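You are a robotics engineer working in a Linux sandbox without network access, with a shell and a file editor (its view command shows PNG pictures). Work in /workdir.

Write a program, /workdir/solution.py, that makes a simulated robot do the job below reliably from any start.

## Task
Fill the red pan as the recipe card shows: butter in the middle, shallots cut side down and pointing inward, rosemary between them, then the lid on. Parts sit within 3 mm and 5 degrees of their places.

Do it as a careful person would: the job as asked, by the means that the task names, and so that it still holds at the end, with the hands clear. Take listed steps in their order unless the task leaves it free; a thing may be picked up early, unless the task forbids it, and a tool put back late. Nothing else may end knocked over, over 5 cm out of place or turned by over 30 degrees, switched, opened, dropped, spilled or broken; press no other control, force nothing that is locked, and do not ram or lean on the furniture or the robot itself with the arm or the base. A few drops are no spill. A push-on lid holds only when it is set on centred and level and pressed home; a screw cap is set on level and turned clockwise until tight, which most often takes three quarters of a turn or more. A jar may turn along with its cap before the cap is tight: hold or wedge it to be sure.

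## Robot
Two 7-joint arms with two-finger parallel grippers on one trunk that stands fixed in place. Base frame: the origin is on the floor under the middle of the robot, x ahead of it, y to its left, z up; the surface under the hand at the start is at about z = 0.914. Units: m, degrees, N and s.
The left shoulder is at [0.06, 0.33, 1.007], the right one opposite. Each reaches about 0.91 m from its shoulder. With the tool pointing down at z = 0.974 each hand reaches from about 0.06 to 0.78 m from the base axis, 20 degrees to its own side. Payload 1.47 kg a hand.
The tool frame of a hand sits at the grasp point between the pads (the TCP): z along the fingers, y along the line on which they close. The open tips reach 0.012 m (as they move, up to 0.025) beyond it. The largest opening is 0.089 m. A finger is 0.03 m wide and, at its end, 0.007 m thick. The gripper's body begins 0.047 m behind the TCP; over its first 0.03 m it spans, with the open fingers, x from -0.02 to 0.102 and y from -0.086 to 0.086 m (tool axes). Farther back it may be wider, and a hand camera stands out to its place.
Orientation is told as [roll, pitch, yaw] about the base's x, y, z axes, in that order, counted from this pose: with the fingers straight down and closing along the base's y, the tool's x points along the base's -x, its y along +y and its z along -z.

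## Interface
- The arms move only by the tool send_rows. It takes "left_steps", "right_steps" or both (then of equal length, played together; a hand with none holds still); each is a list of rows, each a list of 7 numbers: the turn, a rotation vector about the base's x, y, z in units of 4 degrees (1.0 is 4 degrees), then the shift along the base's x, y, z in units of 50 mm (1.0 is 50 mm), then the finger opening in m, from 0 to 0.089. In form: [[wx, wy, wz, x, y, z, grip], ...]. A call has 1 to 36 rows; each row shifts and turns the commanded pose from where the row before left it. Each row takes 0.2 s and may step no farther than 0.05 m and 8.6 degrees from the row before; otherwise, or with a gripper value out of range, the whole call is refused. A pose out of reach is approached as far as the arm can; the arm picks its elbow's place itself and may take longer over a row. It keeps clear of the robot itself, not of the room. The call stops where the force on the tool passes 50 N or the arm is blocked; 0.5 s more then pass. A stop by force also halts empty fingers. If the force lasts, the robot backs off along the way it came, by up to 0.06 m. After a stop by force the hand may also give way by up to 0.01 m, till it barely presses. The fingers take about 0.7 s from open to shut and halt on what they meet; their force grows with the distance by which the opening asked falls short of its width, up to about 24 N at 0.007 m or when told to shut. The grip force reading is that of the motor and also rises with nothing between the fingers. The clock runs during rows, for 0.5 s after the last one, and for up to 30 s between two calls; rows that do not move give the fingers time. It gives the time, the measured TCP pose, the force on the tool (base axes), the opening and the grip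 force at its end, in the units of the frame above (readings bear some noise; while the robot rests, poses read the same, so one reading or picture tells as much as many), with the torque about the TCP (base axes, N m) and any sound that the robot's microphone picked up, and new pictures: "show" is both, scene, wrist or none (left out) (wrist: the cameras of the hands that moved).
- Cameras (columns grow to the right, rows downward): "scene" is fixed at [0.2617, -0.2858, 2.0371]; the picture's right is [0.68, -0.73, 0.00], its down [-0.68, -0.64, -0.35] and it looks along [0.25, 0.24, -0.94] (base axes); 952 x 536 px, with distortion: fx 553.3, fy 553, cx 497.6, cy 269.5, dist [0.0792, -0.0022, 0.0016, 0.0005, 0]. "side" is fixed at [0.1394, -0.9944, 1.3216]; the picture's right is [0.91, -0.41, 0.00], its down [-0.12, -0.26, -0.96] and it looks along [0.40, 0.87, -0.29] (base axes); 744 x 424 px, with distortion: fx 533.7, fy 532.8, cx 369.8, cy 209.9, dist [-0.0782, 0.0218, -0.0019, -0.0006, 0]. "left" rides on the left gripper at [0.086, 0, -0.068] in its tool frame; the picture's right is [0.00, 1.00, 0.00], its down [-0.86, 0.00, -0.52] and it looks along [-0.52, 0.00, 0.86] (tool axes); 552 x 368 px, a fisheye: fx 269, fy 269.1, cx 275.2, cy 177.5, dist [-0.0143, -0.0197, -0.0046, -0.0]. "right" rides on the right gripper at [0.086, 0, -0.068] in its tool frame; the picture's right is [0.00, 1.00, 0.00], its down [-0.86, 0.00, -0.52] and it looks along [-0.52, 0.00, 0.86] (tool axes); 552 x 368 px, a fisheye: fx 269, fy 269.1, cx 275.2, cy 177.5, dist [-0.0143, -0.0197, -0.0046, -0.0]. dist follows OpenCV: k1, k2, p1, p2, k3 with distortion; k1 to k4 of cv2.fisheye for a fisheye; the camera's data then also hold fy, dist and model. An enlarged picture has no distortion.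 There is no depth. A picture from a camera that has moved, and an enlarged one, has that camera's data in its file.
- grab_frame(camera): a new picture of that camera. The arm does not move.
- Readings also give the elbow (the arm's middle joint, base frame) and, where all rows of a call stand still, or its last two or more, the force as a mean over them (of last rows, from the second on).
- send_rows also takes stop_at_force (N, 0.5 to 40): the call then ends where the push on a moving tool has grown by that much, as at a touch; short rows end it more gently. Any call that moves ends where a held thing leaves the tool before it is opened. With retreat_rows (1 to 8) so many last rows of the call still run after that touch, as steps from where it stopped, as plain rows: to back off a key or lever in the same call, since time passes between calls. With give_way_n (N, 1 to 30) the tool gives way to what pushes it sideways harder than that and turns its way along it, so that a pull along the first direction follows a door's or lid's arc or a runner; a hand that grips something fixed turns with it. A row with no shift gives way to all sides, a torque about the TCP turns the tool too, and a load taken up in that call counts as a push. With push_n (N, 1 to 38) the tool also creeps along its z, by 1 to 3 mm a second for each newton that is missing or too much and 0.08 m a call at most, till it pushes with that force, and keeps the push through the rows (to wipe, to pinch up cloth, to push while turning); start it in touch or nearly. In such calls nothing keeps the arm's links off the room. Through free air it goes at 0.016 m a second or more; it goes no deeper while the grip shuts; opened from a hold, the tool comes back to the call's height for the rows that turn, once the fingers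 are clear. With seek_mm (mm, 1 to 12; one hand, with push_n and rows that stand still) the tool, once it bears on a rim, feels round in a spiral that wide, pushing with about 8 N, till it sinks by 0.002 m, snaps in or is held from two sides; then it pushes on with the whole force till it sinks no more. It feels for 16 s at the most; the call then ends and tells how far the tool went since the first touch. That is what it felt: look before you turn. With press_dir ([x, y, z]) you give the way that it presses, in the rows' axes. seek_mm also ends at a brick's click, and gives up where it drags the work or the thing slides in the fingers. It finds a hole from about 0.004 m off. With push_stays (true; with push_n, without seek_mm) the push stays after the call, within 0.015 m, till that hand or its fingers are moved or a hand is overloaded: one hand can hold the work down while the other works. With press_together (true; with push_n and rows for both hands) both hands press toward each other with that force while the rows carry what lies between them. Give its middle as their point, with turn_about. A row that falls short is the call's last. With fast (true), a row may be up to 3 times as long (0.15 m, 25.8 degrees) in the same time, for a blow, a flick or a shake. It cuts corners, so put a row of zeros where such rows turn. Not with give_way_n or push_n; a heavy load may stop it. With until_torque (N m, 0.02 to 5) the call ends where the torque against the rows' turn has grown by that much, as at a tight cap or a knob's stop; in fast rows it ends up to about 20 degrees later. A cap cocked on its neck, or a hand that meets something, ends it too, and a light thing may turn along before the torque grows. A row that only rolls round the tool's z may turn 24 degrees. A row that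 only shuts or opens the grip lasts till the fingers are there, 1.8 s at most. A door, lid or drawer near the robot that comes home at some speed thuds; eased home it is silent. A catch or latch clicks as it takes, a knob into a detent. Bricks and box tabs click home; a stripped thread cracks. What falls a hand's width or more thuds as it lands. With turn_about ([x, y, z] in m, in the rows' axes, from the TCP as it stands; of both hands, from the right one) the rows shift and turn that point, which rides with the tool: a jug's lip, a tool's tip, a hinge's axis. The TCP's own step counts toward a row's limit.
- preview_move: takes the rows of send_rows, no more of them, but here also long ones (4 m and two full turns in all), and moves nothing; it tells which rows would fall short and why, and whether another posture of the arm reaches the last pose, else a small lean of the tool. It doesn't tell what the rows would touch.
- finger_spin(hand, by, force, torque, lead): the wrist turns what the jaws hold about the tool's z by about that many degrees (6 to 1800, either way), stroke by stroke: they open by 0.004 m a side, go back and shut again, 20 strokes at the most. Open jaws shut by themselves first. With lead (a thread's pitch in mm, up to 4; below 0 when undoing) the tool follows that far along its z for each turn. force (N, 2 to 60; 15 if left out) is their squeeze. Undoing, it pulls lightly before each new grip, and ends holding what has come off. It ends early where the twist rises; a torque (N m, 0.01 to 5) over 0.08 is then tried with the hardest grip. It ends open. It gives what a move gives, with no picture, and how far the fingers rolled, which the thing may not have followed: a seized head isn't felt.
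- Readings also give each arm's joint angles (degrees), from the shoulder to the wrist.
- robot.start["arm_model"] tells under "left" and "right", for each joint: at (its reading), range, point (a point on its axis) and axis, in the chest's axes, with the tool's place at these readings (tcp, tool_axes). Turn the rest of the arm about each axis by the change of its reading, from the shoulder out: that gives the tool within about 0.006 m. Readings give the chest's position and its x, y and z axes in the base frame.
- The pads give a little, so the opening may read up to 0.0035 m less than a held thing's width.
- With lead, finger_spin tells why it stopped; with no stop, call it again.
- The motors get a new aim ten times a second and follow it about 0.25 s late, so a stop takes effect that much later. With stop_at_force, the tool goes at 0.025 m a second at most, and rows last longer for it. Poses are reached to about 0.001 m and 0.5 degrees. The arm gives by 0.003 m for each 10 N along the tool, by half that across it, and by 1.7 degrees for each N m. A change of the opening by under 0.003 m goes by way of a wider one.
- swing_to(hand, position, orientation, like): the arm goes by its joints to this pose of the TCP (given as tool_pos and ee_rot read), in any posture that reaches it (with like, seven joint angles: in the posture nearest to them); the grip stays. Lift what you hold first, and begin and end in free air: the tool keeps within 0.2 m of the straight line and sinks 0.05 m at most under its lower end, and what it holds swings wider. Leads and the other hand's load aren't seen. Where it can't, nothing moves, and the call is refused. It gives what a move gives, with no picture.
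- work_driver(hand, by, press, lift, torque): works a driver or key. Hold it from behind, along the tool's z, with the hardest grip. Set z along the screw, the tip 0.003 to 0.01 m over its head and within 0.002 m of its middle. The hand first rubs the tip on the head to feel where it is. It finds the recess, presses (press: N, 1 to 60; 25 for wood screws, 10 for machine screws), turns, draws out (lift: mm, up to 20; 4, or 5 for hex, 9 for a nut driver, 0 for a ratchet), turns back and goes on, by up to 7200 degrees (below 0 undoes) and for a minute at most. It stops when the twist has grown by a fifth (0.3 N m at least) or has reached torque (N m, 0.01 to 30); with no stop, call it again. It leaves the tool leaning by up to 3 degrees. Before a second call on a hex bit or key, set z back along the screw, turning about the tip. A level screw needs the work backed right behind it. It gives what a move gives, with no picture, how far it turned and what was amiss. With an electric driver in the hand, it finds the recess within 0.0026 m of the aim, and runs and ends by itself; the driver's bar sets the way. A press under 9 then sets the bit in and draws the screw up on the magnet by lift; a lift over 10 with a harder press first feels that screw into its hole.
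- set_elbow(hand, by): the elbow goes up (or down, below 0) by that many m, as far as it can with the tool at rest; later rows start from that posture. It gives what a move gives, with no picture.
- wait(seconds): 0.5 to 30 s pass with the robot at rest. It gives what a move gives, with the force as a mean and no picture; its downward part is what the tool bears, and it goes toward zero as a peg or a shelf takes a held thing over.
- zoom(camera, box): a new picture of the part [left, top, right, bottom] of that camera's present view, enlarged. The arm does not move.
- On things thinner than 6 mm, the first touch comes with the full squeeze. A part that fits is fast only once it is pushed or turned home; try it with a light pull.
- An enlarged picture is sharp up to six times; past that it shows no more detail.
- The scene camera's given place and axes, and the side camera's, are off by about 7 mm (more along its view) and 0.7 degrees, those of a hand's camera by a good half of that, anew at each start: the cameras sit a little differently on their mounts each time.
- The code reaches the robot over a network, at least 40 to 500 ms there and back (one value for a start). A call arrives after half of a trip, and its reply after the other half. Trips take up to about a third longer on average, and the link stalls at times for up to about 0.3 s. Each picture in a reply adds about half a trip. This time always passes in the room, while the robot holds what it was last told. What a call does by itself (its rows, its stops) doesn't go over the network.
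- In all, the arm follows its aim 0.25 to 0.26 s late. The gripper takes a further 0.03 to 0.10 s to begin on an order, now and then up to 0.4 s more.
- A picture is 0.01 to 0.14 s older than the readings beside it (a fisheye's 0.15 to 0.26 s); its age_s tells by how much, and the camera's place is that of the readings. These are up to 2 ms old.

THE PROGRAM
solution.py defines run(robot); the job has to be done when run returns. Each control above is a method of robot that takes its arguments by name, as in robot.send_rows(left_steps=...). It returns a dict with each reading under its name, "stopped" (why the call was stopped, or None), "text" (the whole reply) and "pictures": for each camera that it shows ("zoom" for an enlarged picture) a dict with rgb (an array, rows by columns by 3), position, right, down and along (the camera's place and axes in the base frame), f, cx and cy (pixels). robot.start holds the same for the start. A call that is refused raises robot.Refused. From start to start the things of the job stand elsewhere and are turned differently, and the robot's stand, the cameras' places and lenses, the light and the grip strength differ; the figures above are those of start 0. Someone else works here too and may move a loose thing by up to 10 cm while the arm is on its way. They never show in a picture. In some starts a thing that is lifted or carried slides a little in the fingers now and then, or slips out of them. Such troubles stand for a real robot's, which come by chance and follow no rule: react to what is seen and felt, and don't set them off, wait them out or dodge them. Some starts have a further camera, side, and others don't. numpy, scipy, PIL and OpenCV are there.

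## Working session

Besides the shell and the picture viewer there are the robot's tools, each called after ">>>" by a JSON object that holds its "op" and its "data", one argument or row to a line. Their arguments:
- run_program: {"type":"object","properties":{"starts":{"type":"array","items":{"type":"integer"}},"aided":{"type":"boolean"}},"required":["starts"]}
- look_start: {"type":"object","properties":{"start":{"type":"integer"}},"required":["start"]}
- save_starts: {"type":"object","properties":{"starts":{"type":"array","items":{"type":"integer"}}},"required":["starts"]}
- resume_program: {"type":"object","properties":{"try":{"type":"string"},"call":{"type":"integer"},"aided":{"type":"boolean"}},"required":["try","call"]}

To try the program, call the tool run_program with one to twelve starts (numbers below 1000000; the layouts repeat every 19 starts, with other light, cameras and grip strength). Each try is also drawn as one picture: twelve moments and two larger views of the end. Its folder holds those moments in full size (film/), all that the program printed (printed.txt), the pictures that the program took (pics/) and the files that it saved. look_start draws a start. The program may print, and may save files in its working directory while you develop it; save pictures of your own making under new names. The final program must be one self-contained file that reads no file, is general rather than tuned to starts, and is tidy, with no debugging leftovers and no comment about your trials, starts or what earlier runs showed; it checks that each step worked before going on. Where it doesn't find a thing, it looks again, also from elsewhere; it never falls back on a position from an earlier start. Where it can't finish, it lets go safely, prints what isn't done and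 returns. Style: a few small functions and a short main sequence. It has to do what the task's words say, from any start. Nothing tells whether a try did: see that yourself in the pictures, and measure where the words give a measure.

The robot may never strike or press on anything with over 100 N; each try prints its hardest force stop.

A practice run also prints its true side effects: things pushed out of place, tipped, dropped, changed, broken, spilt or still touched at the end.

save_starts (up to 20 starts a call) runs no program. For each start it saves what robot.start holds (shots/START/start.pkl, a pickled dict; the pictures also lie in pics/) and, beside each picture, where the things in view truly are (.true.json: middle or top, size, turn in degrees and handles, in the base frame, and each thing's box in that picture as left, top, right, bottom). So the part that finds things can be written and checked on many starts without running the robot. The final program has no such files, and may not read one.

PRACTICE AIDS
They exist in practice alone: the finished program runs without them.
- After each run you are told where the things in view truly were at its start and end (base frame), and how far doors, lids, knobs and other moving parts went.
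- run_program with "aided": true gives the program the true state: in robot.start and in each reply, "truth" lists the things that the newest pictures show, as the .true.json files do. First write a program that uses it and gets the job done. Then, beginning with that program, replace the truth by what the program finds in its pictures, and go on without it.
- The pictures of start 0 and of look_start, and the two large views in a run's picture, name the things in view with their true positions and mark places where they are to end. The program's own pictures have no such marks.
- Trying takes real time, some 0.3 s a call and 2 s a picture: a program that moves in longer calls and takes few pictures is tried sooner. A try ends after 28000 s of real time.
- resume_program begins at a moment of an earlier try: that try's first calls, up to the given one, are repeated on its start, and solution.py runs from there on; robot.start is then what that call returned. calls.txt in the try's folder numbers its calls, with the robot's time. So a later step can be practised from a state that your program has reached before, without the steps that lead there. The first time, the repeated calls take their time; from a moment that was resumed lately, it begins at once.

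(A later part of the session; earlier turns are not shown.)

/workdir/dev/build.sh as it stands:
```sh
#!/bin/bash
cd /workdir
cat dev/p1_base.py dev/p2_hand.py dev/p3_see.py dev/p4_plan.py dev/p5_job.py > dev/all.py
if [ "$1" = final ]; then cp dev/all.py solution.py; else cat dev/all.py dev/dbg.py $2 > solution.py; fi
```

```bash
cd /workdir; cat dev/p4_plan.py; cat dev/dbg.py
```

```text
# ---------------------------------------------------------------- planning

SPINS = {"butter": {0: 0, 90: 0}, "shallot": {0: 0, 15: 6, -15: 6, 30: 16, -30: 16, 45: 30, -45: 30},
         "rosemary": {0: 0, 15: 12, -15: 12, 30: 24, -30: 24, 90: 25}}
WAIST = {"butter": np.zeros(3), "shallot": np.array([-0.006, 0, -0.003]), "rosemary": np.zeros(3)}
NEAT = 13
FINGER_TAPER = 0.47


def relief(ground, parts, middle):
    """A function that gives the height of what stands under points near the middle, with a small margin."""
    points = grid(Pose(middle), 0.2, 0.001)
    heights = np.float32(ground(points))
    for part in parts:
        body = part.pose.out(BODY[part.kind])
        cells = np.int32(np.round((body - points[0, 0])[:, :2] * 1000))
        np.maximum(heights, cv2.fillConvexPoly(0 * heights, cv2.convexHull(cells), body[:, 2].max()), out=heights)
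    heights = cv2.dilate(heights, np.ones((3, 3)))

    def under(where):
        x, y = np.clip(np.round((where - points[0, 0])[:, :2] * 1000), 0, len(heights) - 1).astype(int).T
        return heights[y, x]
    return under


@functools.lru_cache(None)
def gripper_points(width, room):
    """Points (tool frame) on what the gripper sweeps as it shuts on this width from so much room a side."""
    fingers = [(x, side * (width / 2 + share * (room + 0.007 + FINGER_TAPER * back)), tip_length(width) - back)
               for x in np.linspace(-0.015, 0.015, 7) for side in (-1, 1) for share in (0, 0.5, 1)
               for back in (0, 0.004, 0.009, 0.015, 0.022, 0.03, 0.045, 0.06)]
    body = itertools.product(np.linspace(-0.02, 0.102, 13), np.linspace(-0.086, 0.086, 17), [-0.047])
    wrist = itertools.product((-0.05, 0.102), np.linspace(-0.06, 0.06, 9), (-0.08, -0.11, -0.15))
    return np.array([*fingers, *body, *wrist])


def pad_losses(body, offset, tips):
    """The middle and width of a body between the fingers, and by what share the pads miss its widest point."""
    between = body[abs(body[:, 0] - offset) < 0.015]
    low, high = between[:, 1].min(), between[:, 1].max()
    touched = (abs(body[:, 0] - offset) < 0.0135) & (body[:, 2] < tips[:, None] - 0.0035)
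    reach = np.array([np.where(touched, side * body[:, 1], -1).max(1) for side in (-1, 1)])
    full = np.array([-body[:, 1].min(), body[:, 1].max()])
    return (low + high) / 2, round(high - low, 3), (2 * (full[:, None] - reach) / full.sum()).max(0)


@functools.lru_cache(None)
def grasps(kind, upturned):
    """The ways to hold a part: tool poses in its frame, with their widths, finger room and costs."""
    over = turn([180 * upturned, 0, 0])
    found, base = [], (BODY[kind] @ over[2]).min()
    lifts = np.array([0.0015, 0.003, 0.005, 0.0075, 0.011])
    pitches = (0, 10, -10, 20, -20, 30, -30, 45, -45, 60, -60, 70, -70)
    for (spin, penalty), flip, pitch, roll in itertools.product(SPINS[kind].items(), (0, 180), pitches,
                                                                (0, 8, -8, 16, -16)):
        axes = turn((spin + flip) * UP) @ turn([0, pitch, 0]) @ turn([roll, 0, 0]) @ FINGERS_DOWN
        axes, up = over @ axes, axes[2]
        body = BODY[kind] @ axes
        for offset in (0, 0.006, -0.006, 0.012, -0.012, 0.019, -0.019):
            x, half = WAIST[kind] @ axes[:, 0] + offset, np.ptp(body[:, 1]) / 2
            lowest = up[0] * x - abs(up[0]) * 0.015 + up[1] * (body[:, 1].max() - half) - abs(up[1]) * (half + 0.012)
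            tips = (base + lifts - lowest) / up[2]
            y, width, losses = pad_losses(body, x, tips)
            cost = penalty + 0.5 * abs(pitch) + 1.6 * abs(roll) + 1000 * abs(offset) + 120 * losses + 1200 * lifts
            firm = losses < 0.17 if width < 0.06 else (tips > 0.002) & (abs(offset) < 0.013)
            found += [(axes @ [x, y, tips[n] - tip_length(width)], axes, width, room, cost[n] + extra)
                      for n in np.flatnonzero(firm) for room, extra in ((0.006, 0), (0.003, 8))]
    positions, axes, *others = map(np.array, zip(*found))
    return Pose(positions, axes), *others


class Move:
    """How one hand takes a part from the tool pose pick to the tool pose place, where it lies at goal."""

    def __init__(self, hand, pick, place, goal, width, room):
        self.hand, self.pick, self.place, self.goal = hand, pick, place, goal
        self.width, self.opening = width, min(width + 2 * room, WIDE_OPEN)
        slight = np.linalg.norm(place.p - pick.p) < 0.01 and np.linalg.norm(turn_of(place.R @ pick.R.T)) < 15
        level = place.p[2] + 0.006 if slight else PAN_RIM + 0.052
        self.over_pick, self.over_place = hand.raised(pick, level), hand.raised(place, level)


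def plan_move(cell, hand, part, goals, limit=np.inf):
    """The best way for a hand to lay a part on one of the (pose, cost) goals, or None."""
    def clear(pose, under, n):
        points = pose[n].out(gripper_points(widths[n], rooms[n]))
        return (points[:, 2] - under(points)).min() > 0.0008

    tools, widths, rooms, costs = grasps(part.kind, part.upturned)
    others, goal = [other for other in cell.parts if other is not part], goals[0][0]
    at_pick, at_place = (relief(cell.ground, others, point) for point in (part.pose.p, goal.p))
    if (at_place(goal.out(BODY[part.kind])) > cell.ground(goal.p) + 0.002).any():
        return None
    picks = [part.pose @ tools] + [part.pose @ Pose([0, 0, 0], turn([180, 0, 0])) @ tools] * (part.kind == "butter")
    places = [goal @ tools for goal, _ in goals]
    totals = np.where(costs < costs.min() + limit, costs, np.inf) + np.array(
        [[hand.strain(pick) + cell.penalty(pick)] for pick in picks]) + np.array(
        [hand.strain(place) + cost for place, (_, cost) in zip(places, goals)])
    free_pick = functools.lru_cache(None)(lambda i, n: clear(picks[i], at_pick, n))
    refused = []
    for i, j, n in zip(*np.unravel_index(np.argsort(totals, None)[:np.isfinite(totals).sum()], totals.shape)):
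        if free_pick(i, n) and clear(places[j], at_place, n) and (i, j, *tools.R[n, 0]) not in refused:
            pick, place = picks[i][n], places[j][n]
            move = Move(hand, pick, place, goals[j][0], widths[n], rooms[n])
            path = [hand.raised(pick, TRAVEL_HEIGHT), pick, move.over_pick, move.over_place, place]
            if cell.use(hand).can_follow(path):
                return move
            refused.append((i, j, *tools.R[n, 0]))
            if len(refused) > 20:
                break
    return None


def staging_goals(cell, part, goal, leans):
    """Poses on a free spot of the board, in reach of both hands, from which a part can go on to the goal."""
    spots = grid(Pose(at_height(cell.board.p, BOARD_TOP), cell.board.R), (0.075, 0.1), 0.005).reshape(-1, 3)
    margins = [hand.spare_reach(Pose(spots + 0.055 * UP, FINGERS_DOWN)) for hand in cell.hands]
    margins += [gap(spots, other.pose.p) - 0.075 for other in cell.parts if other is not part]
    spot = spots[(np.minimum(np.min(margins, 0), 0.02) - 0.02 * gap(spots, cell.board.p)).argmax()]
    yaw = goal.yaw + bearing(spot - cell.cook.shoulder) - bearing(goal.p - cell.cook.shoulder)
    return [(resting(part.kind, spot, yaw + change, lean), 0.05 * abs(change) + 1.5 * abs(lean[1]))
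            for change in range(-135, 181, 45) for lean in leans]


def ways_to_right(part):
    """Lists of leans to set a part down with, the best list first: a rolled sprig goes back by one of its
    eight sides, and an upturned shallot is stood on end, so that it falls on its cut face."""
    if part.upturned:
        return [[[0, pitch, 0] for pitch in (-62, -50, -35, 35, 50, 62)], [[0, 150, 0]]]
    return [[[-45 * np.sign(part.roll), 0, 0]]] * bool(part.roll) + [[0 * UP]]


def stroke(hand, part, way, level, sideways):
    """Two poses of the shut gripper, its tips at this level, between which it pushes a part this way; or None."""
    body, points = part.pose.out(BODY[part.kind]), gripper_points(0.004, 0)
    middle = at_height(part.pose.out(WAIST[part.kind] / 2), level)
    behind = ((body - middle) @ way - FINGER_TAPER * np.maximum(body[:, 2] - level, 0)).min()
    start = middle + (behind - 0.012) * way + sideways * np.cross(UP, way)
    twist = wrap(bearing(way) + 90 - bearing(start - hand.shoulder), 180)
    for lean in range(0, 46, 5):
        axes = hand.leaning(start, lean, twist).R
        depths = points @ axes[2]
        first = Pose(start - axes @ points[depths < depths.min() + 0.0002].mean(0), axes)
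        poses = first, first.moved(0.022 * way)
        if all(np.isfinite(hand.strain(pose)) for pose in poses):
            return poses
    return None


def plan_nudge(cell, hand, part, least_gain):
    """The stroke that pushes a part to where the least stands around it, if that is lower by so much; or None."""
    def gain(way):
        return under(halo).mean() - under(np.r_[halo + 0.009 * way, halo + 0.018 * way]).mean()

    body, points = part.pose.out(BODY[part.kind]), gripper_points(0.004, 0)
    under = relief(cell.ground, [other for other in cell.parts if other is not part], part.pose.p)
    halo = (body[::7, None] + 0.012 * heading(np.arange(0, 360, 45))).reshape(-1, 3)
    levels = cell.ground(body).min() + np.array([0.0015, 0.0135, 0.021])
    ways = sorted((way for way in heading(np.arange(0, 360, 15)) if gain(way) > least_gain), key=gain, reverse=True)
    for choice in itertools.product(ways, levels[levels < body[:, 2].max() - 0.002], (0, 0.009, -0.009)):
        poses = stroke(hand, part, *choice)
        if poses:
            swept = np.linspace(*(pose.out(points) for pose in poses), 4).reshape(-1, 3)
            if (swept[:, 2] > under(swept)).all():
                return poses
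    return None


# ================================================================ development logging
import pickle as _pk, time as _tm, traceback as _tb
_LIMIT = 2600
_F = open('log.txt', 'w'); _P = open('log.pkl', 'wb'); _S = dict(truth=[], t=0, n=0, cell=None, short=[])
def _log(*a):
    print('%6.1f #%d' % (_S['t'], _S['n']), *a, file=_F, flush=True)
def print(*a, _p=print, **k):
    if 'file' in k: return _p(*a, **k)
    _log('PRINT', *a); _p('%d' % _S['t'], *[str(x)[:110] for x in a])
def _keep(tag, views, **k):
    vs = [dict(v.picture, rgb=cv2.imencode('.png', v.picture['rgb'], [cv2.IMWRITE_PNG_COMPRESSION, 1])[1]) for v in views]
    _pk.dump(dict(tag=tag, t=_S['t'], n=_S['n'], pics=vs, truth=_S['truth'], **k), _P); _P.flush()
def _r(x, n=1): return np.round(x, n).tolist()
def _truth(kind, p):
    ts = [t for t in _S['truth'] if kind in t['name']]
    return min(ts, key=lambda t: np.linalg.norm(np.array(t['centre']) - p)) if ts else None
def _cmp(kind, pose):
    t = _truth(kind, pose.p)
    return '' if not t else 'err %s yaw %.1f tilt %.0f/%d' % (_r((pose.p - t['centre']) * 1000), wrap(pose.yaw - t['yaw'], PERIOD.get(kind, 180)), pose.tilt, t['tilt'])
class _Robot:
    def __init__(s, r): s.r = r; s.start = r.start; s.Refused = r.Refused
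    def __getattr__(s, name):
        def call(**k):
            try: out = getattr(s.r, name)(**k)
            except Exception as e:
                _log('EXC', name, e); raise
            if _S['t'] > _LIMIT: raise RuntimeError('dev time limit')
            _S['n'] += 1; _S['t'] = out.get('time_s', _S['t'])
            if name == 'grab_frame' and out.get('truth'): _S['truth'] = out['truth']
            if out.get('stopped'): _log('  stopped', name, out['stopped'][:150])
            if name == 'preview_move' and 'fall short' in out['text']: _log('  preview', out['text'][:300])
            for line in out['text'].splitlines():
                if 'sound' in line.lower() or 'heard' in line.lower(): _log('  SOUND', line)
            return out
        return call
def _wrap(name, before=None, after=None, owner=None):
    f = getattr(owner, name) if owner else globals()[name]
    def g(*a, **k):
        if before: before(*a, **k)
        out = f(*a, **k)
        if after: after(out, *a, **k)
        return out
    setattr(owner, name, g) if owner else globals().__setitem__(name, g)
def _meta(h):
    c = _S['cell']
    return dict(hand=h.name, mount=(h.mount.p, h.mount.R), white=h.white, pan=(c.pan.p, c.pan.R), board=(c.board.p, c.board.R))
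def _st(h): return '%s p%s tw%.0f lean%.0f j7 %.0f w%.1f g%.1f F%s' % (h.name, _r(h.pose.p, 4), h.twist(h.pose), 180 - h.pose.tilt, h.reading('joint angles')[6], h.reading('width') * 1000, h.reading('grip_force'), _r(h.reading('ft_force')))
def _err(h, pose): return 'd%s r%s' % (_r((h.pose.p - pose.p) * 1000), _r(turn_of(h.pose.R @ pose.R.T)))
_wrap('__init__', after=lambda o, s, r: _S.update(cell=s), owner=Cell)
_wrap('look', after=lambda o, h, p, *a: _keep('look', o[0] + o[1], point=p, kind=_S.get('kind'), **_meta(h)), owner=Hand)
_wrap('sweep', after=lambda o, h, p: _keep('sweep', o, point=p, **_meta(h)), owner=Hand)
_wrap('overview', after=lambda o, c: _log('overview', _r(c.pan.p, 3), _r(c.board.p, 3), c.cook.name))
def _surveyed(o, c):
    t = _truth('enamel', c.pan.p)
    _log('survey pan', _r(c.pan.p, 4), _r(c.pan.yaw), t and (_r((c.pan.out(np.array([.0725, 0, .02])) - t['centre']) * 1000), t['yaw']), 'board', _cmp('bamboo', c.board), 'cpu %.0f' % _tm.process_time())
    for p in c.parts: _log('   ', p.kind, _r(p.pose.p, 3), bool(p.slot), _cmp(p.kind, p.pose))
_wrap('survey', after=_surveyed)
_wrap('inspect', before=lambda c, p: _S.update(kind=p.kind), after=lambda o, c, p: _log('inspect', p.kind, _r(p.pose.p, 4), _r(p.pose.yaw), 'tilt %.0f' % p.pose.tilt, 'roll', p.roll, _cmp(p.kind, p.pose)))
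_wrap('measure_rim', after=lambda o, v, c: _log('  rim', _r((o - c)[:2] * 1000)))
def _mis(o, p, g):
    if gap(p.pose.p, g.p) < .03: _log('  OFF %s %.2f' % (p.kind, o), _r(g.into(p.pose.p) * 1000), _r(wrap(p.pose.yaw - g.yaw, PERIOD[p.kind])))
_wrap('misplacement', after=_mis)
def _carry(c, part, m):
    g = part.pose.R.T @ m.pick.R
    tag = m.hand.name[0].upper() + part.kind[0] + ('~' if gap(m.goal.p, c.pan.p) > .1 else '!' if gap(part.pose.p, m.goal.p) < .02 else '>')
    _S['short'].append(tag)
    _log('CARRY', tag, 'lean %.0f/%.0f twist %.0f/%.0f spin %.0f pitch %.0f roll %.0f at %s w %.0f/%.0f' % (180 - m.pick.tilt, 180 - m.place.tilt, m.hand.twist(m.pick), m.hand.twist(m.place), wrap(bearing(g[:, 1]) - 90, 180), np.degrees(np.arcsin(g[2, 0])), np.degrees(np.arcsin(g[2, 1])), _r(part.pose.into(m.pick.out(UP * tip_length(m.width))) * 1000), m.width * 1000, m.opening * 1000), 'goal', _r(m.goal.p, 4), _r(m.goal.yaw))
_wrap('carry', before=_carry)
_wrap('push', before=lambda h, p, a, b: (_S['short'].append('N'), _log('NUDGE', _r(a.p, 4), _r(b.p, 4))), after=lambda o, h, p, a, b: _log('  nudged', _st(h)))
_wrap('take', after=lambda o, h, pick, *a: _log('  took', _st(h), _err(h, pick)))
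_wrap('set_down', before=lambda h, pose: _log('  over', _st(h)), after=lambda o, h, pose: _log('  down', _st(h), _err(h, pose)))
_wrap('measure_knob', before=lambda h, n: _S.update(kind='knob'), after=lambda o, h, n: _log('knob', _r(o, 4), _truth('lid', o)))
_wrap('spot_knob', after=lambda o, v, n, step: o[1] > .1 and _log('  spot_knob', _r(o[0], 4), _r(o[1], 2), step))
_wrap('lid_path', after=lambda o, c, h, k, s: _log('LID', [_r(p.p, 3) for p in o], 'lean %.0f' % (180 - o[0].tilt)))
_run = run
def run(robot):
    try: _run(_Robot(robot))
    except Exception:
        _log(_tb.format_exc()); print(_tb.format_exc()[-600:], file=__import__('sys').stdout)
    print('cpu %.0f' % _tm.process_time(), ' '.join(_S['short']))
```

```bash
cd /workdir; cat dev/p5_job.py
```

```text
# ------------------------------------------------------ what is known so far

class Slot:
    """A place on the recipe card: angles count from the handle, about the middle of the pan's floor."""

    def __init__(self, kind, radius, angle, facing):
        self.kind, self.pose = kind, resting(kind, radius * heading(angle), angle + facing)


SEVENTH = 360 / 7
BUTTER = Slot("butter", 0, 0, 0)
SHALLOTS = [Slot("shallot", 0.0664, n * SEVENTH, 180) for n in (-3, -1, 0, 1, 3)]
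ROSEMARY = [Slot("rosemary", 0.0637, n * SEVENTH, 0) for n in (-2, 2)]
RECIPE = [BUTTER, *SHALLOTS, *ROSEMARY]
PERIOD = {"butter": 90, "shallot": 360, "rosemary": 360}


class Part:
    """A part as last seen; slot is set once it has been seen to lie in its place."""

    def __init__(self, kind, pose):
        self.kind, self.pose, self.roll, self.slot, self.staged = kind, pose, 0, None, False

    @property
    def upturned(self):
        return self.kind == "shallot" and bool(self.pose.tilt > 100)


class Cell:
    """The two hands and what they have seen of the counter."""

    def __init__(self, robot):
        self.robot, self.hands = robot, [Hand(robot, "left"), Hand(robot, "right")]
        self.setbacks = (Trouble, robot.Refused, ValueError, cv2.error)
        self.pan = self.board = self.cook = self.helper = None
        self.parts, self.doubts, self.failed_picks, self.surveys, self.fresh = [], [], [], 0, False

    def use(self, hand):
        """The hand, with the other one out of its way."""
        self.hands[hand is self.hands[0]].park()
        return hand

    def hands_for(self, part):
        return sorted(self.hands, key=lambda hand: gap(hand.shoulder, part.pose.p))

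    def ground(self, points):
        """The height of the counter, the board or the pan under each point."""
        local = self.pan.into(points)
        radius = gap(local, 0)
        handle = (abs(local[..., 0] - 0.19) < 0.076) & (abs(local[..., 1]) < 0.014)
        on_board = (abs(self.board.into(points)[..., :2]) < BOARD_HALF).all(-1)
        return np.select([radius < 0.121, handle, on_board],
                         [np.interp(radius, [0.106, 0.115], [PAN_FLOOR, PAN_RIM]), PAN_RIM, BOARD_TOP], COUNTER)

    def penalty(self, picks):
        """An extra cost for tool poses like those that have failed."""
        return sum(25 * ((gap(picks.p, failed.p) < 0.01) & (abs(picks.R[..., 1] @ failed.R[:, 1]) > 0.98))
                   for failed in self.failed_picks)

    def doubts_at(self, point):
        """How often something has gone wrong with a part at this point."""
        return sum(gap(point, doubt) < 0.03 for doubt in self.doubts)

    def parts_near(self, point, radius, but, placed=False):
        """The loose parts, or else the placed ones, around a point; the nearest first."""
        near = [part for part in self.parts
                if part is not but and bool(part.slot) == placed and gap(part.pose.p, point) < radius]
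        return sorted(near, key=lambda part: (part.slot is BUTTER, gap(part.pose.p, point)))

    def part_for(self, slot):
        """The part that is in the slot, or else the handiest one of its kind."""
        def remoteness(part):
            return gap(part.pose.p, goal) + 0.15 * self.doubts_at(part.pose.p)

        goal = self.pan.out(slot.pose.p)
        parts = [part for part in self.parts if part.kind == slot.kind and part.slot in (None, slot)]
        if not parts:
            raise Trouble(f"no free {slot.kind} is in view")
        return min(parts, key=lambda part: (part.slot is None, remoteness(part)))


def overview(cell):
    """Find the pan and the board roughly, and give the work in the pan to the hand nearer to it."""
    for hand in cell.hands:
        hand.park()
    pictures = [cell.robot.grab_frame(camera=name)["pictures"][name] for name in cell.robot.start["pictures"]]
    views = [balanced(picture) for picture in pictures + list(cell.robot.start["pictures"].values())]
    cell.pan = Pose(spot_pan(views, [0.55, 0], (0.4, 0.6))[0])
    cell.board = spot_board(views, [0.55, 0], (0.4, 0.6))[0]
    cell.cook, cell.helper = sorted(cell.hands, key=lambda hand: gap(hand.shoulder, cell.pan.p)
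                                    - gap(hand.shoulder, cell.board.p))


def survey(cell):
    """Look over the counter with both hands: measure the board and the pan, and find the loose parts."""
    if cell.pan is None:
        overview(cell)
    shift = 0.07 * heading(140.0 * cell.surveys) * (cell.surveys > 0)
    cell.surveys += 1
    over_board = cell.use(cell.helper).sweep(cell.board.p + shift)
    cell.board = measure_board(over_board, spot_board(over_board, cell.board.p, 0.35)[0])
    over_pan = cell.use(cell.cook).sweep(cell.pan.p)
    cell.pan = measure_pan(over_pan, spot_pan(over_pan, cell.pan.p, 0.3)[0])
    cell.parts = [part for part in cell.parts if part.slot]
    for part in cell.parts:
        part.pose = cell.pan @ part.slot.pose
    for kind in BODY:
        placed = [part.pose.out(BODY[kind]) for part in cell.parts if part.kind == kind]
        views = [view.without(placed) for view in over_board + over_pan]
        loose = list(sightings(views, (cell.board.p + cell.pan.p) / 2, kind))
        cell.parts += [Part(kind, pose) for pose in loose[:sum(slot.kind == kind for slot in RECIPE) - len(placed)]]
    cell.fresh = True


def inspect(cell, part):
    """Measure a part and its loose neighbours from close by."""
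    near = part.pose.p
    upright_there = Pose(near + 0.04 * UP, FINGERS_DOWN)
    hand = max(cell.hands, key=lambda hand: min(hand.spare_reach(upright_there), 0) + 0.001 * (hand is cell.cook))
    wholes, close_ups = cell.use(hand).look(near, (0, 45, -45)[cell.doubts_at(near) % 3])
    if gap(near, cell.pan.p) < RIM_RADIUS and gap(measure_rim(wholes, cell.pan.p), cell.pan.p) > 0.0015:
        raise Trouble("the pan has moved")
    pose = measure_part(part.kind, close_ups, near, cell.ground)
    if gap(pose.p, near) > 0.03:
        raise Trouble(f"the {part.kind} is not where it was")
    part.pose, part.roll = match_needles(close_ups, pose) if part.kind == "rosemary" and pose.tilt < 1 else (pose, 0)
    for other in cell.parts_near(pose.p, 0.08, part):
        with contextlib.suppress(Trouble):
            pose = measure_part(other.kind, wholes, other.pose.p, cell.ground)
            other.pose = pose if gap(pose.p, other.pose.p) < 0.02 else other.pose


# ---------------------------------------------------------------- handling

def take(hand, pick, width, opening):
    """Put the open fingers round a thing and squeeze it."""
    hover = pick.backed(0.03)
    hand.opening = opening
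    hand.move(hand.raised(hover, max(TRAVEL_HEIGHT, hover.p[2] + 0.03)))
    if not hand.feel(hover, 0.005):
        hand.settle(hover)
        if not (hand.feel(pick.backed(0.004), 0.0025) or hand.feel(pick, 0.001)):
            hand.settle(pick)
        elif hand.distance(pick) < 0.003:
            hand.move(hand.pose.backed(0.001))
    if hand.distance(pick) > 0.004:
        raise Trouble("the fingers met something on their way down")
    for less in (0.005, 0.009, 0.013):
        hand.grip(width - less)
        if hand.reading("grip_force") > 7:
            break
    if not hand.holding():
        raise Trouble("the fingers shut on nothing")


def set_down(hand, pose):
    """Lower what the hand holds until it touches down at about this tool pose."""
    for height, step in ((0.025, 0.005), (0.006, 0.0025)):
        if hand.pose.p[2] > pose.p[2] + height + 0.002 and hand.feel(pose.moved(height * UP), step):
            break
    else:
        hand.settle(pose.moved(0.006 * UP))
        hand.feel(pose.moved(-0.006 * UP), 0.001, force=2)
    if hand.distance(pose) > 0.014:
        raise Trouble("something is in the way" if hand.holding() else "it slipped from the fingers")


def carry(cell, part, move):
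    """Make a planned move; if it goes wrong with the part in the hand, put the part back."""
    hand, part.slot = cell.use(move.hand), None
    try:
        take(hand, move.pick, move.width, move.opening)
        lifted = Pose(at_height(move.pick.p, min(move.pick.p[2] + 0.025, move.over_pick.p[2])), move.pick.R)
        hand.move(lifted, move.over_pick, move.over_place, step=(0.008, 0.02, 0.03))
        if not hand.holding():
            raise Trouble(f"the {part.kind} slipped from the fingers")
        set_down(hand, move.place)
        part.pose = move.goal
    except Trouble:
        cell.failed_picks.append(move.pick)
        if hand.holding():
            hand.move(hand.raised(hand.pose, move.over_pick.p[2]), move.over_pick, step=0.02)
            set_down(hand, move.pick)
        raise
    finally:
        hand.let_go(move.opening)


def push(hand, part, first, last):
    """Push a part a little way with the shut fingers."""
    hand.opening, part.slot = 0.004, None
    try:
        hand.move(hand.raised(first, TRAVEL_HEIGHT))
        if hand.feel(first.moved(0.008 * UP), 0.005) or hand.feel(first, 0.0015) and hand.distance(first) > 0.002:
            raise Trouble("the fingers met something on their way down")
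        hand.feel(last, 0.002, force=5)
        part.pose = part.pose.moved((last.p - first.p) / 2)
    finally:
        hand.move(hand.pose.moved(0.02 * UP), hand.raised(hand.pose, TRAVEL_HEIGHT), step=0.02)


def nudge(cell, part, least_gain):
    """Push a part to where there is more room around it; false if neither hand can."""
    for hand in cell.hands_for(part):
        poses = plan_nudge(cell, hand, part, least_gain)
        if poses:
            push(cell.use(hand), part, *poses)
            return True
    return False


def set_aside(cell, part, goal):
    """Right a part on a free spot of the board, or push it to where it can be held; false if neither can be."""
    for leans, hand in itertools.product(ways_to_right(part), cell.hands_for(part)):
        move = plan_move(cell, hand, part, staging_goals(cell, part, goal, leans))
        if move:
            carry(cell, part, move)
            part.staged = True
            return True
    return nudge(cell, part, 0.0002)


def advance(cell, part, goal):
    """Make one move that brings a part to its goal or makes that possible."""
    in_the_way = cell.parts_near(goal.p, 0.06, part)
    if not in_the_way:
        goals = [(Pose.flat(goal.p, goal.yaw + spin), 0) for spin in range(0, 360, PERIOD[part.kind])]
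        level = part.pose.tilt < 1 and not part.roll
        move = level and plan_move(cell, cell.cook, part, goals, np.inf if part.staged else NEAT)
        if move:
            return carry(cell, part, move)
        if set_aside(cell, part, goal):
            return
        in_the_way = cell.parts_near(part.pose.p, 0.08, part) + cell.parts_near(part.pose.p, 0.06, part, placed=True)
    for other in in_the_way:
        inspect(cell, other)
        if set_aside(cell, other, goal):
            return
    raise Trouble(f"there is no way to move the {part.kind}")


def misplacement(part, goal):
    """How far a part is from its goal, as a share of the 3 mm and 5 degrees allowed."""
    angle = np.linalg.norm([wrap(part.pose.yaw - goal.yaw, PERIOD[part.kind]), part.pose.tilt, part.roll])
    return max(np.linalg.norm(part.pose.p - goal.p) / 0.003, angle / 5)


def fill(cell, slot, share):
    """Work until a part is seen in the slot within this share of what is allowed; true if it was there already."""
    part = None
    for attempt in range(24):
        try:
            if not cell.fresh:
                survey(cell)
            part, goal = part or cell.part_for(slot), cell.pan @ slot.pose
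            part.slot = None
            if cell.doubts_at(part.pose.p) % 4 == 3:
                cell.doubts.append(part.pose.p)
                nudge(cell, part, -0.001)
            inspect(cell, part)
            part.roll *= attempt < 14
            if misplacement(part, goal) < share:
                part.slot = slot
                return attempt == 0
            if gap(part.pose.p, goal.p) < 0.01:
                share = min(share + 0.05, 0.8)
            advance(cell, part, goal)
        except cell.setbacks as trouble:
            print(f"{slot.kind}: {trouble}; looking again")
            cell.doubts += [part.pose.p] if part else []
            part, cell.fresh = None, False
    raise Trouble(f"the {slot.kind} could not be put in its place")


def fill_step(cell, slots, earlier):
    """Fill the slots of one step of the card, the farthest from the board first; then check all that is in."""
    for slot in sorted(slots, key=lambda slot: -gap(cell.pan.out(slot.pose.p), cell.board.p)):
        fill(cell, slot, 0.4)
    for _ in range(3):
        if all([fill(cell, slot, 0.65) for slot in earlier + slots]):
            return


# --------------------------------------------------------------------- lid

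LID_RADIUS, KNOB_WIDTH, LID_RISE = 0.121, 0.034, 0.043
LID_UNDERSIDE = np.array([[0, 60, 110, 112, 114, 121, 122], [-18, -23, -37, -45, -38, -38, 500]]) / 1000


def measure_knob(hand, near):
    """The middle of the lid's knob: where the rays to it in two close-ups meet."""
    views = hand.look(near)[1]
    spots, scores = zip(*(spot_knob([view], near, 0.0005) for view in views))
    rays = [(spot - view.pose.p) / (spot - view.pose.p)[2] for spot, view in zip(spots, views)]
    rise = (spots[1] - spots[0]) @ (rays[0] - rays[1]) / gap(*rays) ** 2
    ends = np.array(spots) + rise * np.array(rays)
    if min(scores) < 0.15 or gap(*ends) > 0.003 or abs(rise) > 0.015:
        raise Trouble("the lid's knob is not where it was expected")
    return ends.mean(0)


def find_knob(cell, near):
    """Roughly where the lid's knob is: at any height near a point or, with none, on the counter around the pan."""
    views = cell.use(cell.cook).sweep(cell.pan.p)
    with contextlib.suppress(Trouble):
        cell.pan = measure_pan(views, spot_pan(views, cell.pan.p, 0.15)[0])
    if near is None:
        tiles = grid(Pose(at_height(cell.pan.p, KNOB_MIDDLE)), 0.4, 0.1)
        tiles = tiles[gap(tiles, cell.pan.p) < 0.45]
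    else:
        views = cell.cook.look(at_height(near, KNOB_MIDDLE + 0.03))[0]
        tiles = [grid(Pose(at_height(near, z)), 0.1, 0.1) for z in KNOB_MIDDLE + np.linspace(0, 0.05, 8)]
    point, score = max((spot_knob(views, tile, 0.001) for tile in np.reshape(tiles, (-1, 3))), key=lambda spot: spot[1])
    if score < 0.14:
        raise Trouble("the lid is not in view")
    return point


def lid_lean(cell, knob):
    """The axes of a lid that lies on the pan or leans on it: those with which it clears best what is under it."""
    def clearance(axes):
        local = Pose(knob, axes).into(under)
        return (np.interp(gap(local, 0), *LID_UNDERSIDE) - local[:, 2]).min()

    under = grid(Pose(knob), 0.14, 0.003).reshape(-1, 3)
    under[:, 2] = cell.ground(under)
    return max(turn(grid(Pose([0, 0, 0]), 27, 1.5).reshape(-1, 3)), key=clearance)


def clear_of_pan(cell, knob):
    """The nearest place of the knob from where the lid can rise past the pan and its handle."""
    for _ in range(5):
        along = np.clip(cell.pan.into(knob)[0], 0, 0.255)
        for point, reach in ((cell.pan.p, 0.128), (cell.pan.p + along * cell.pan.R[:, 0], 0.02)):
            knob = knob + max(LID_RADIUS + reach - gap(knob, point), 0) * heading(bearing(knob - point))
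    return knob


def lid_path(cell, hand, knob, seat):
    """The tool's poses that take the lid by its knob from where it lies to its seat."""
    level, on_counter = np.eye(3), knob[2] < KNOB_MIDDLE + 0.008
    axes = level if on_counter or gap(knob, seat) < 0.02 else lid_lean(cell, knob)
    free, high = (clear_of_pan(cell, knob) if on_counter else knob) + 0.004 * UP, seat[2] + 0.033
    stops = [(knob, axes), (knob + 0.004 * UP, axes), (free, axes),
             (at_height(free, high), level), (at_height(seat, high), level), (seat, level)]
    for lean in range(0, 66, 5):
        path = [Pose(point, axes @ hand.leaning(point, lean).R).backed(tip_length(KNOB_WIDTH) - 0.012)
                for point, axes in stops]
        if all(hand.spare_reach(pose) > 0.002 for pose in path[:3] + path[4:]):
            return [hand.within_reach(pose) for pose in path]
    raise Trouble("the lid is out of reach")


def move_lid(hand, pick, lifted, free, high, over, seat):
    """Carry the lid along its path; if it touches something on the way, put it back."""
    try:
        take(hand, pick, KNOB_WIDTH, KNOB_WIDTH + 0.02)
        hand.grip(KNOB_WIDTH - 0.015)
        hand.move(lifted, free, high, step=(0.002, 0.005, 0.012), rest=2)
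        stopped = hand.feel(over, 0.005)
        if not hand.holding():
            raise Trouble("the lid slipped from the fingers")
        if stopped:
            hand.move(high, step=0.01)
            set_down(hand, free)
            raise Trouble("the lid met something on its way")
        set_down(hand, seat)
    finally:
        hand.let_go(KNOB_WIDTH + 0.02, seat.p[2] + 0.06)


def put_lid_on(cell):
    """Work until the lid's knob is seen over the middle of the pan; every fourth time, measure the pan anew."""
    places = itertools.cycle([None, *cell.pan.out(0.25 * heading(np.array([35, -35]))), cell.pan.p])
    near, seat = next(places), None
    for attempt in range(12):
        try:
            knob = measure_knob(cell.cook, find_knob(cell, near) if seat is None else seat)
            seat = at_height(cell.pan.p, KNOB_MIDDLE + LID_RISE)
            if gap(knob, seat) < min(0.0013 + 0.0002 * attempt, 0.0024) and abs(knob[2] - seat[2]) < 0.004:
                return
            move_lid(cell.cook, *lid_path(cell, cell.cook, knob, seat))
            if attempt % 4 == 3:
                near, seat = seat, None
        except cell.setbacks as trouble:
            print(f"lid: {trouble}; looking again")
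            near, seat = next(places) if seat is None else cell.cook.pose.p, None
    raise Trouble("the lid could not be put on")


# --------------------------------------------------------------------- job

def run(robot):
    cell = Cell(robot)
    try:
        fill(cell, BUTTER, 0.4)
        fill_step(cell, SHALLOTS, [BUTTER])
        fill_step(cell, ROSEMARY, [BUTTER, *SHALLOTS])
        put_lid_on(cell)
        print("Done: the pan is filled and its lid is on.")
    except Trouble as trouble:
        missing = [slot.kind for slot in RECIPE if all(part.slot is not slot for part in cell.parts)]
        print(f"Stopped: {trouble}. Not in place: {', '.join(missing + ['lid'])}.")
    for hand in cell.hands:
        with contextlib.suppress(*cell.setbacks):
            hand.park()
```

```bash
cd /workdir; cat tmp/exp_drop.py; echo ------; cat tmp/lg.py; echo -----; cat tmp/f3.py; echo -----; cat tmp/v2.py; echo ----; cat tmp/w2.py; echo ----; cat tmp/chk.py; ls runs/*/log.pkl
```

```text
_LIMIT = 99999
def _resumed(robot):
    if not robot.start['pictures']:
        robot.start = dict(robot.start, pictures={k: robot.grab_frame(camera=k)['pictures'][k] for k in ('scene', 'left', 'right')})
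def _true_parts(cell):
    cell.cook.picture_from(cell.cook.compose(at_height(cell.pan.p, 1.16) + [-0.08, 0, 0], 0))
    cell.robot.grab_frame(camera='scene')
    a = _S['truth']
    cell.robot.grab_frame(camera=cell.cook.name)
    seen = {tuple(t['centre']): t for t in a + _S['truth']}
    cell.parts = []
    for t in seen.values():
        for kind in BODY:
            if kind in t['name']:
                p = Part(kind, Pose.flat(np.add(t['centre'], [0, 0, 0.0005 * (kind != 'rosemary')]), t['yaw'])); p.t = t; cell.parts.append(p)
def _drop(cell, part, aim, rng):
    move = plan_move(cell, cell.cook, part, [(part.pose, 0)])
    if not move: return False
    hand = cell.cook
    take(hand, move.pick, move.width, move.opening)
    up = hand.raised(move.pick, PAN_RIM + 0.052)
    there = hand.within_reach(hand.leaning(at_height(aim, up.p[2]), rng.uniform(0, 15), rng.uniform(-100, 100)))
    way = heading(rng.uniform(0, 360))
    try: hand.move(up, there.moved(-0.02 * way), step=(0.01, 0.03))
    finally:
        hand.opening = move.opening
        hand.move(there.moved(0.02 * way), step=0.01, rest=3)
    return True
def _run(robot):
    _resumed(robot)
    rng = np.random.default_rng(SEED)
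    cell = Cell(robot); survey(cell)
    for n in range(DROPS):
        try:
            _true_parts(cell)
            for slot in RECIPE[:6]:
                goal = cell.pan @ slot.pose
                if any(gap(p.pose.p, goal.p) < 0.006 for p in cell.parts): continue
                for p in cell.parts:
                    if p.kind == slot.kind and p.t['tilt'] < 3 and all(gap(p.pose.p, cell.pan.out(s.pose.p)) > 0.006 for s in RECIPE):
                        move = plan_move(cell, cell.cook, p, [(goal, 0)])
                        if move: carry(cell, p, move); break
            _true_parts(cell)
            shallots = [p for p in cell.parts if p.kind == 'shallot' and gap(p.pose.p, cell.pan.p) < 0.11]
            for i in rng.permutation(len(shallots)):
                part = shallots[i]
                if part.t['tilt'] > 3: continue
                other = rng.choice([p for p in shallots if p is not part])
                aim = other.pose.p + rng.uniform(0.008, 0.028) * heading(bearing(cell.pan.p - other.pose.p) + rng.uniform(-110, 110))
                if _drop(cell, part, aim, rng): break
            else: print('nothing to drop'); return
            before = [p.pose.p for p in cell.parts if p is not part]
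            _true_parts(cell)
            cell.cook.sweep(cell.pan.p)
            _S['kind'] = 'shallot'
            shallots = [p for p in cell.parts if p.kind == 'shallot']
            fell = max(shallots, key=lambda p: min(gap(p.pose.p, b) for b in before))
            for p in sorted(shallots, key=lambda p: gap(p.pose.p, fell.pose.p))[:2]:
                if gap(p.pose.p, fell.pose.p) < 0.055:
                    _log('SAMPLE', n, p.t['centre'], p.t['yaw'], p.t['tilt'], _r(gap(p.pose.p, fell.pose.p) * 1000), 'moved', _r(min(gap(p.pose.p, b) for b in before) * 1000))
                    cell.cook.look(p.pose.p)
        except Trouble as t:
            _log('trouble', t); cell.cook.let_go(0.05)
------
exec(open('/workdir/dev/all.py').read())
import pickle,sys,time,glob,os
sys.path.insert(0,'/workdir/tmp')
from mg import mont
def entries(run):
    with open(f'/workdir/runs/{run}/log.pkl','rb') as f:
        while True:
            try: e=pickle.load(f)
            except EOFError: return
            e['run']=run;yield e
def views(e):
    return [View(dict(p,rgb=cv2.imdecode(p['rgb'],-1)),Pose(*e['mount']),e['white']) for p in e['pics']]
def cell_of(e):
    c=Cell.__new__(Cell);c.pan=Pose(*e['pan']);c.board=Pose(*e['board']);return c
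def truth(e,kind,p):
    ts=[t for t in e['truth'] if kind in t['name']]
    return min(ts,key=lambda t:np.linalg.norm(np.array(t['centre'])-p)) if ts else None
def raw(v): return v.picture['rgb'][:,:,::-1].copy()
def sheet(ims,n,name='tmp/a.png',size=None):
    if size: ims=[cv2.resize(i,size,interpolation=cv2.INTER_AREA) for i in ims]
    while len(ims)%n: ims.append(ims[0]*0)
    cv2.imwrite('/workdir/'+name,np.vstack([np.hstack(ims[i:i+n]) for i in range(0,len(ims),n)]))
-----
exec(open('/workdir/tmp/lg.py').read())
K=sys.argv[1].split(',');R=[]
for run in sys.argv[2:]:
    for e in entries(run):
        if e['tag']!='look' or e['kind'] not in K: continue
        vs=views(e);G=float(os.environ.get('GAIN',1))
        if G!=1: vs=[View(dict(v.picture,rgb=np.uint8(np.minimum(v.picture['rgb']*G,254))),Pose(*e['mount']),e['white']*G) for v in vs]
        c=cell_of(e);k=e['kind'];t0=time.time()
        try: p=measure_part(k,vs[2:],e['point'],c.ground)
        except Trouble as x: print(run,e['n'],k,x);continue
        t=truth(e,k,p.p)
        if not t: continue
        d=(p.p-t['centre'])*1000;dy=wrap(p.yaw-t['yaw'],PERIOD[k]);pan=gap(p.p,c.pan.p)<.12
        R.append((pan,*d,dy))
        if np.hypot(*d[:2])>1.5 or abs(dy)>1.6 or (abs(p.tilt-t['tilt'])>3 and k!='rosemary') or abs(d[2])>1.6: print(run,e['n'],k,'pan' if pan else '',np.round(d,1),'yaw %.1f tilt %.0f/%d %.1fs'%(dy,p.tilt,t['tilt'],time.time()-t0))
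R=np.array(R)
for m in(0,1):
    x=R[R[:,0]==m,1:]
    if len(x): print(m,len(x),np.round(x.mean(0),2),np.round(x.std(0),2))
-----
# sightings in every survey: votes per sighting
exec(open('/workdir/tmp/lg.py').read())
K=sys.argv[1].split(',')
def votes(vs,middle,kind):
    points = grid(Pose(at_height(middle, PART_MIDDLE)), 0.5, 0.001)
    poses = [pose for view in vs for pose, _ in patches(view, points, kind)];out=[]
    while poses:
        spots = np.array([pose.p for pose in poses]);d = gap(spots[:, None], spots);best = (d < 0.014).sum(1).argmax()
        out.append((int((d[best]<.014).sum()),spots[d[best]<.014].mean(0)))
        poses = list(itertools.compress(poses, d[best] > 0.028))
    return out
for run in sys.argv[2:]:
    es=[e for e in entries(run) if e['tag']=='sweep'];k=0
    for a,b in zip(es,es[1:]):
        if a['hand']==b['hand'] or gap(b['point'],b['pan'][0])>.01 or gap(a['point'],a['pan'][0])<.15: continue
        k+=1
        if k>3: break
        vs=views(a)+views(b);G=float(os.environ.get('GAIN',1))
        if G!=1: vs=[View(dict(v.picture,rgb=np.uint8(np.minimum(v.picture['rgb']*G,254))),Pose(*e['mount']),e['white']*G) for e in (a,b) for v in views(e)]
        s=''
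        for kind in K:
            o=votes(vs,(b['pan'][0]+b['board'][0])/2,kind);n=dict(butter=1,shallot=5,rosemary=2)[kind]
            s+=' %s %s | %s'%(kind[0],[v for v,_ in o[:n]],[(v,p[:2].round(2).tolist()) if v>1 else v for v,p in o[n:n+2]])
            if len(o)<n or o[n-1][0]<2: s+=' MISSING'
        print(run,b['n'],s,flush=True)
----
import sys; sys.path.insert(0,'tmp')
from lg import *
ims=[]
for run in sys.argv[1:]:
    for e in entries(run):
        c=cell_of(e); vs=views(e)
        if e['tag']=='sweep' and gap(e['point'],c.pan.p)<.03:
            ts=[t for t in e['truth'] if 'shallot' in t['name']]
            placed=[c.pan@s.pose for s in SHALLOTS if any(gap(t['centre'],c.pan.out(s.pose.p))<.004 and t['tilt']<3 for t in ts)]
            loose=[t for t in ts if all(gap(t['centre'],p.p)>.004 for p in placed)]
            got=list(sightings([v.without([p.out(BODY['shallot']) for p in placed]) for v in vs],c.pan.p,'shallot'))
            print('sweep placed',len(placed),'loose',len(loose),'got',len(got),[int(min([gap(g.p,t['centre']) for g in got]+[1])*1e3) for t in loose])
        if e['tag']=='look':
            near=np.array(e['point']); t=truth(e,'shallot',near)
            try:
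                pose=measure_part('shallot',vs[2:],near,c.ground); print('  ',np.round((pose.p-t['centre'])*1e3,1),'yaw %.0f tilt %.0f/%d'%(wrap(pose.yaw-t['yaw']),pose.tilt,t['tilt']))
            except Trouble as tr: pose=None; print('  ',tr)
            for v,(eye,o) in zip(vs[2:],outlines_near('shallot',vs[2:],near,False)[0]):
                im=raw(v)
                if pose: cv2.polylines(im,[cv2.convexHull(np.int32(v.project(pose.out(BODY['shallot']))))],True,(255,255,0),2)
                for p in v.project(o): cv2.circle(im,tuple(np.int32(p)),3,(0,255,0),-1)
                ims.append(im)
sheet(ims,6,size=(250,250))
----
import numpy as np,sys
h=lambda a:np.array([np.cos(np.radians(a)),np.sin(np.radians(a))])
w=lambda a,p=360:(a+p/2)%p-p/2
S=360/7
for line in open(sys.argv[1]):
    f=[list(map(float,x.split())) for x in line.split('|')]
    n,x,y,yaw=f[0]; c=np.array([x,y])-.0725*h(yaw)
    out=[(np.linalg.norm(f[1][:2]-c),w(f[1][3]-yaw,90))]; used=set()
    for rows,ns,r,face in ((f[2:7],(0,1,-1,3,-3),.0664,180),(f[7:9],(2,-2),.0637,0)):
        for p in rows:
            d,k=min((np.linalg.norm(p[:2]-(c+r*h(yaw+k*S))),k) for k in ns); used.add(k)
            out.append((d,w(p[3]-yaw-k*S-face)))
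    out=np.array(out)
    print(int(n),'slots',len(used),'mm',np.round(out[:,0]*1e3,1),'max deg %.1f'%abs(out[:,1]).max(),'z',sorted({p[2] for p in f[1:9]}),'lid %.1f mm'%(np.linalg.norm(f[9][:2]-c)*1e3),f[9][2])
runs/004_start0/log.pkl
runs/005_start0/log.pkl
runs/006_start13/log.pkl
runs/007_start20/log.pkl
runs/007_start21/log.pkl
runs/007_start7/log.pkl
runs/008_start1/log.pkl
runs/008_start12/log.pkl
runs/008_start14/log.pkl
runs/008_start16/log.pkl
runs/008_start2/log.pkl
runs/008_start26/log.pkl
runs/008_start30/log.pkl
runs/008_start4/log.pkl
runs/008_start8/log.pkl
runs/008_start9/log.pkl
runs/009_start0/log.pkl
runs/009_start1/log.pkl
runs/009_start6/log.pkl
runs/009_start7/log.pkl
runs/010_start1/log.pkl
runs/010_start6/log.pkl
runs/012_start23/log.pkl
runs/012_start32/log.pkl
runs/013_start32/log.pkl
runs/013_start35/log.pkl
runs/014_start23/log.pkl
runs/014_start35/log.pkl
runs/017_start0/log.pkl
runs/017_start1/log.pkl
runs/017_start14/log.pkl
runs/017_start17/log.pkl
runs/017_start2/log.pkl
runs/017_start3/log.pkl
runs/017_start7/log.pkl
runs/017_start9/log.pkl
runs/018_start0/log.pkl
runs/019_start0/log.pkl
runs/019_start1/log.pkl
runs/019_start11/log.pkl
runs/019_start2/log.pkl
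runs/019_start26/log.pkl
runs/019_start3/log.pkl
runs/019_start7/log.pkl
runs/020_start26/log.pkl
runs/020_start3/log.pkl
runs/020_start45/log.pkl
runs/020_start7/log.pkl
runs/022_start1/log.pkl
runs/022_start13/log.pkl
runs/022_start16/log.pkl
runs/022_start18/log.pkl
runs/022_start6/log.pkl
runs/022_start8/log.pkl
runs/024_start129/log.pkl
runs/025_start129/log.pkl
```

```bash
cd /workdir; bash dev/build.sh x >/dev/null; cp tmp/final_v2.py solution.py
sed -i "1s#.*#import os; exec(open(os.environ.get('SRC','/workdir/dev/all.py')).read())#" tmp/lg.py
R="017_start0 017_start1 017_start14 017_start17 019_start11 019_start2 019_start26 019_start3 020_start45 020_start7"
export OMP_NUM_THREADS=1
(time python tmp/f3.py shallot $R > tmp/o1.txt 2>&1) 2>&1 | grep real &
(time SRC=/workdir/tmp/final_v2.py python tmp/f3.py shallot $R > tmp/o2.txt 2>&1) 2>&1 | grep real &
wait; echo v3; cat tmp/o1.txt; echo v2; cat tmp/o2.txt
```

```text
real	0m1.010s
real	0m1.015s
v3
Traceback (most recent call last):
  File "/workdir/tmp/f3.py", line 18, in <module>
    x=R[R[:,0]==m,1:]
        ~^^^^^
IndexError: too many indices for array: array is 1-dimensional, but 2 were indexed
v2
Traceback (most recent call last):
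  File "/workdir/tmp/f3.py", line 18, in <module>
    x=R[R[:,0]==m,1:]
        ~^^^^^
IndexError: too many indices for array: array is 1-dimensional, but 2 were indexed
```

```bash
cd /workdir; ls -la runs/*/log.pkl | awk '{print $5, $9}'
```

```text
17148655 runs/004_start0/log.pkl
34163505 runs/005_start0/log.pkl
29030831 runs/006_start13/log.pkl
24097358 runs/007_start20/log.pkl
24097196 runs/007_start21/log.pkl
24097196 runs/007_start7/log.pkl
25345611 runs/008_start1/log.pkl
25343161 runs/008_start12/log.pkl
25345611 runs/008_start14/log.pkl
25345611 runs/008_start16/log.pkl
25343161 runs/008_start2/log.pkl
25343311 runs/008_start26/log.pkl
25343161 runs/008_start30/log.pkl
25343161 runs/008_start4/log.pkl
25345611 runs/008_start8/log.pkl
25343161 runs/008_start9/log.pkl
0 runs/009_start0/log.pkl
0 runs/009_start1/log.pkl
0 runs/009_start6/log.pkl
0 runs/009_start7/log.pkl
35962994 runs/010_start1/log.pkl
38229356 runs/010_start6/log.pkl
8440788 runs/012_start23/log.pkl
9985409 runs/012_start32/log.pkl
26025674 runs/013_start32/log.pkl
27262578 runs/013_start35/log.pkl
21388809 runs/014_start23/log.pkl
20973411 runs/014_start35/log.pkl
18677441 runs/017_start0/log.pkl
18541626 runs/017_start1/log.pkl
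11889508 runs/017_start14/log.pkl
9590587 runs/017_start17/log.pkl
18466227 runs/017_start2/log.pkl
19231250 runs/017_start3/log.pkl
19114902 runs/017_start7/log.pkl
11299184 runs/017_start9/log.pkl
0 runs/018_start0/log.pkl
11077399 runs/019_start0/log.pkl
11093202 runs/019_start1/log.pkl
11478174 runs/019_start11/log.pkl
11095381 runs/019_start2/log.pkl
11507206 runs/019_start26/log.pkl
11519062 runs/019_start3/log.pkl
35330454 runs/019_start7/log.pkl
11346242 runs/020_start26/log.pkl
11375475 runs/020_start3/log.pkl
12129922 runs/020_start45/log.pkl
11468790 runs/020_start7/log.pkl
0 runs/022_start1/log.pkl
0 runs/022_start13/log.pkl
0 runs/022_start16/log.pkl
0 runs/022_start18/log.pkl
0 runs/022_start6/log.pkl
0 runs/022_start8/log.pkl
0 runs/024_start129/log.pkl
18184511 runs/025_start129/log.pkl
```

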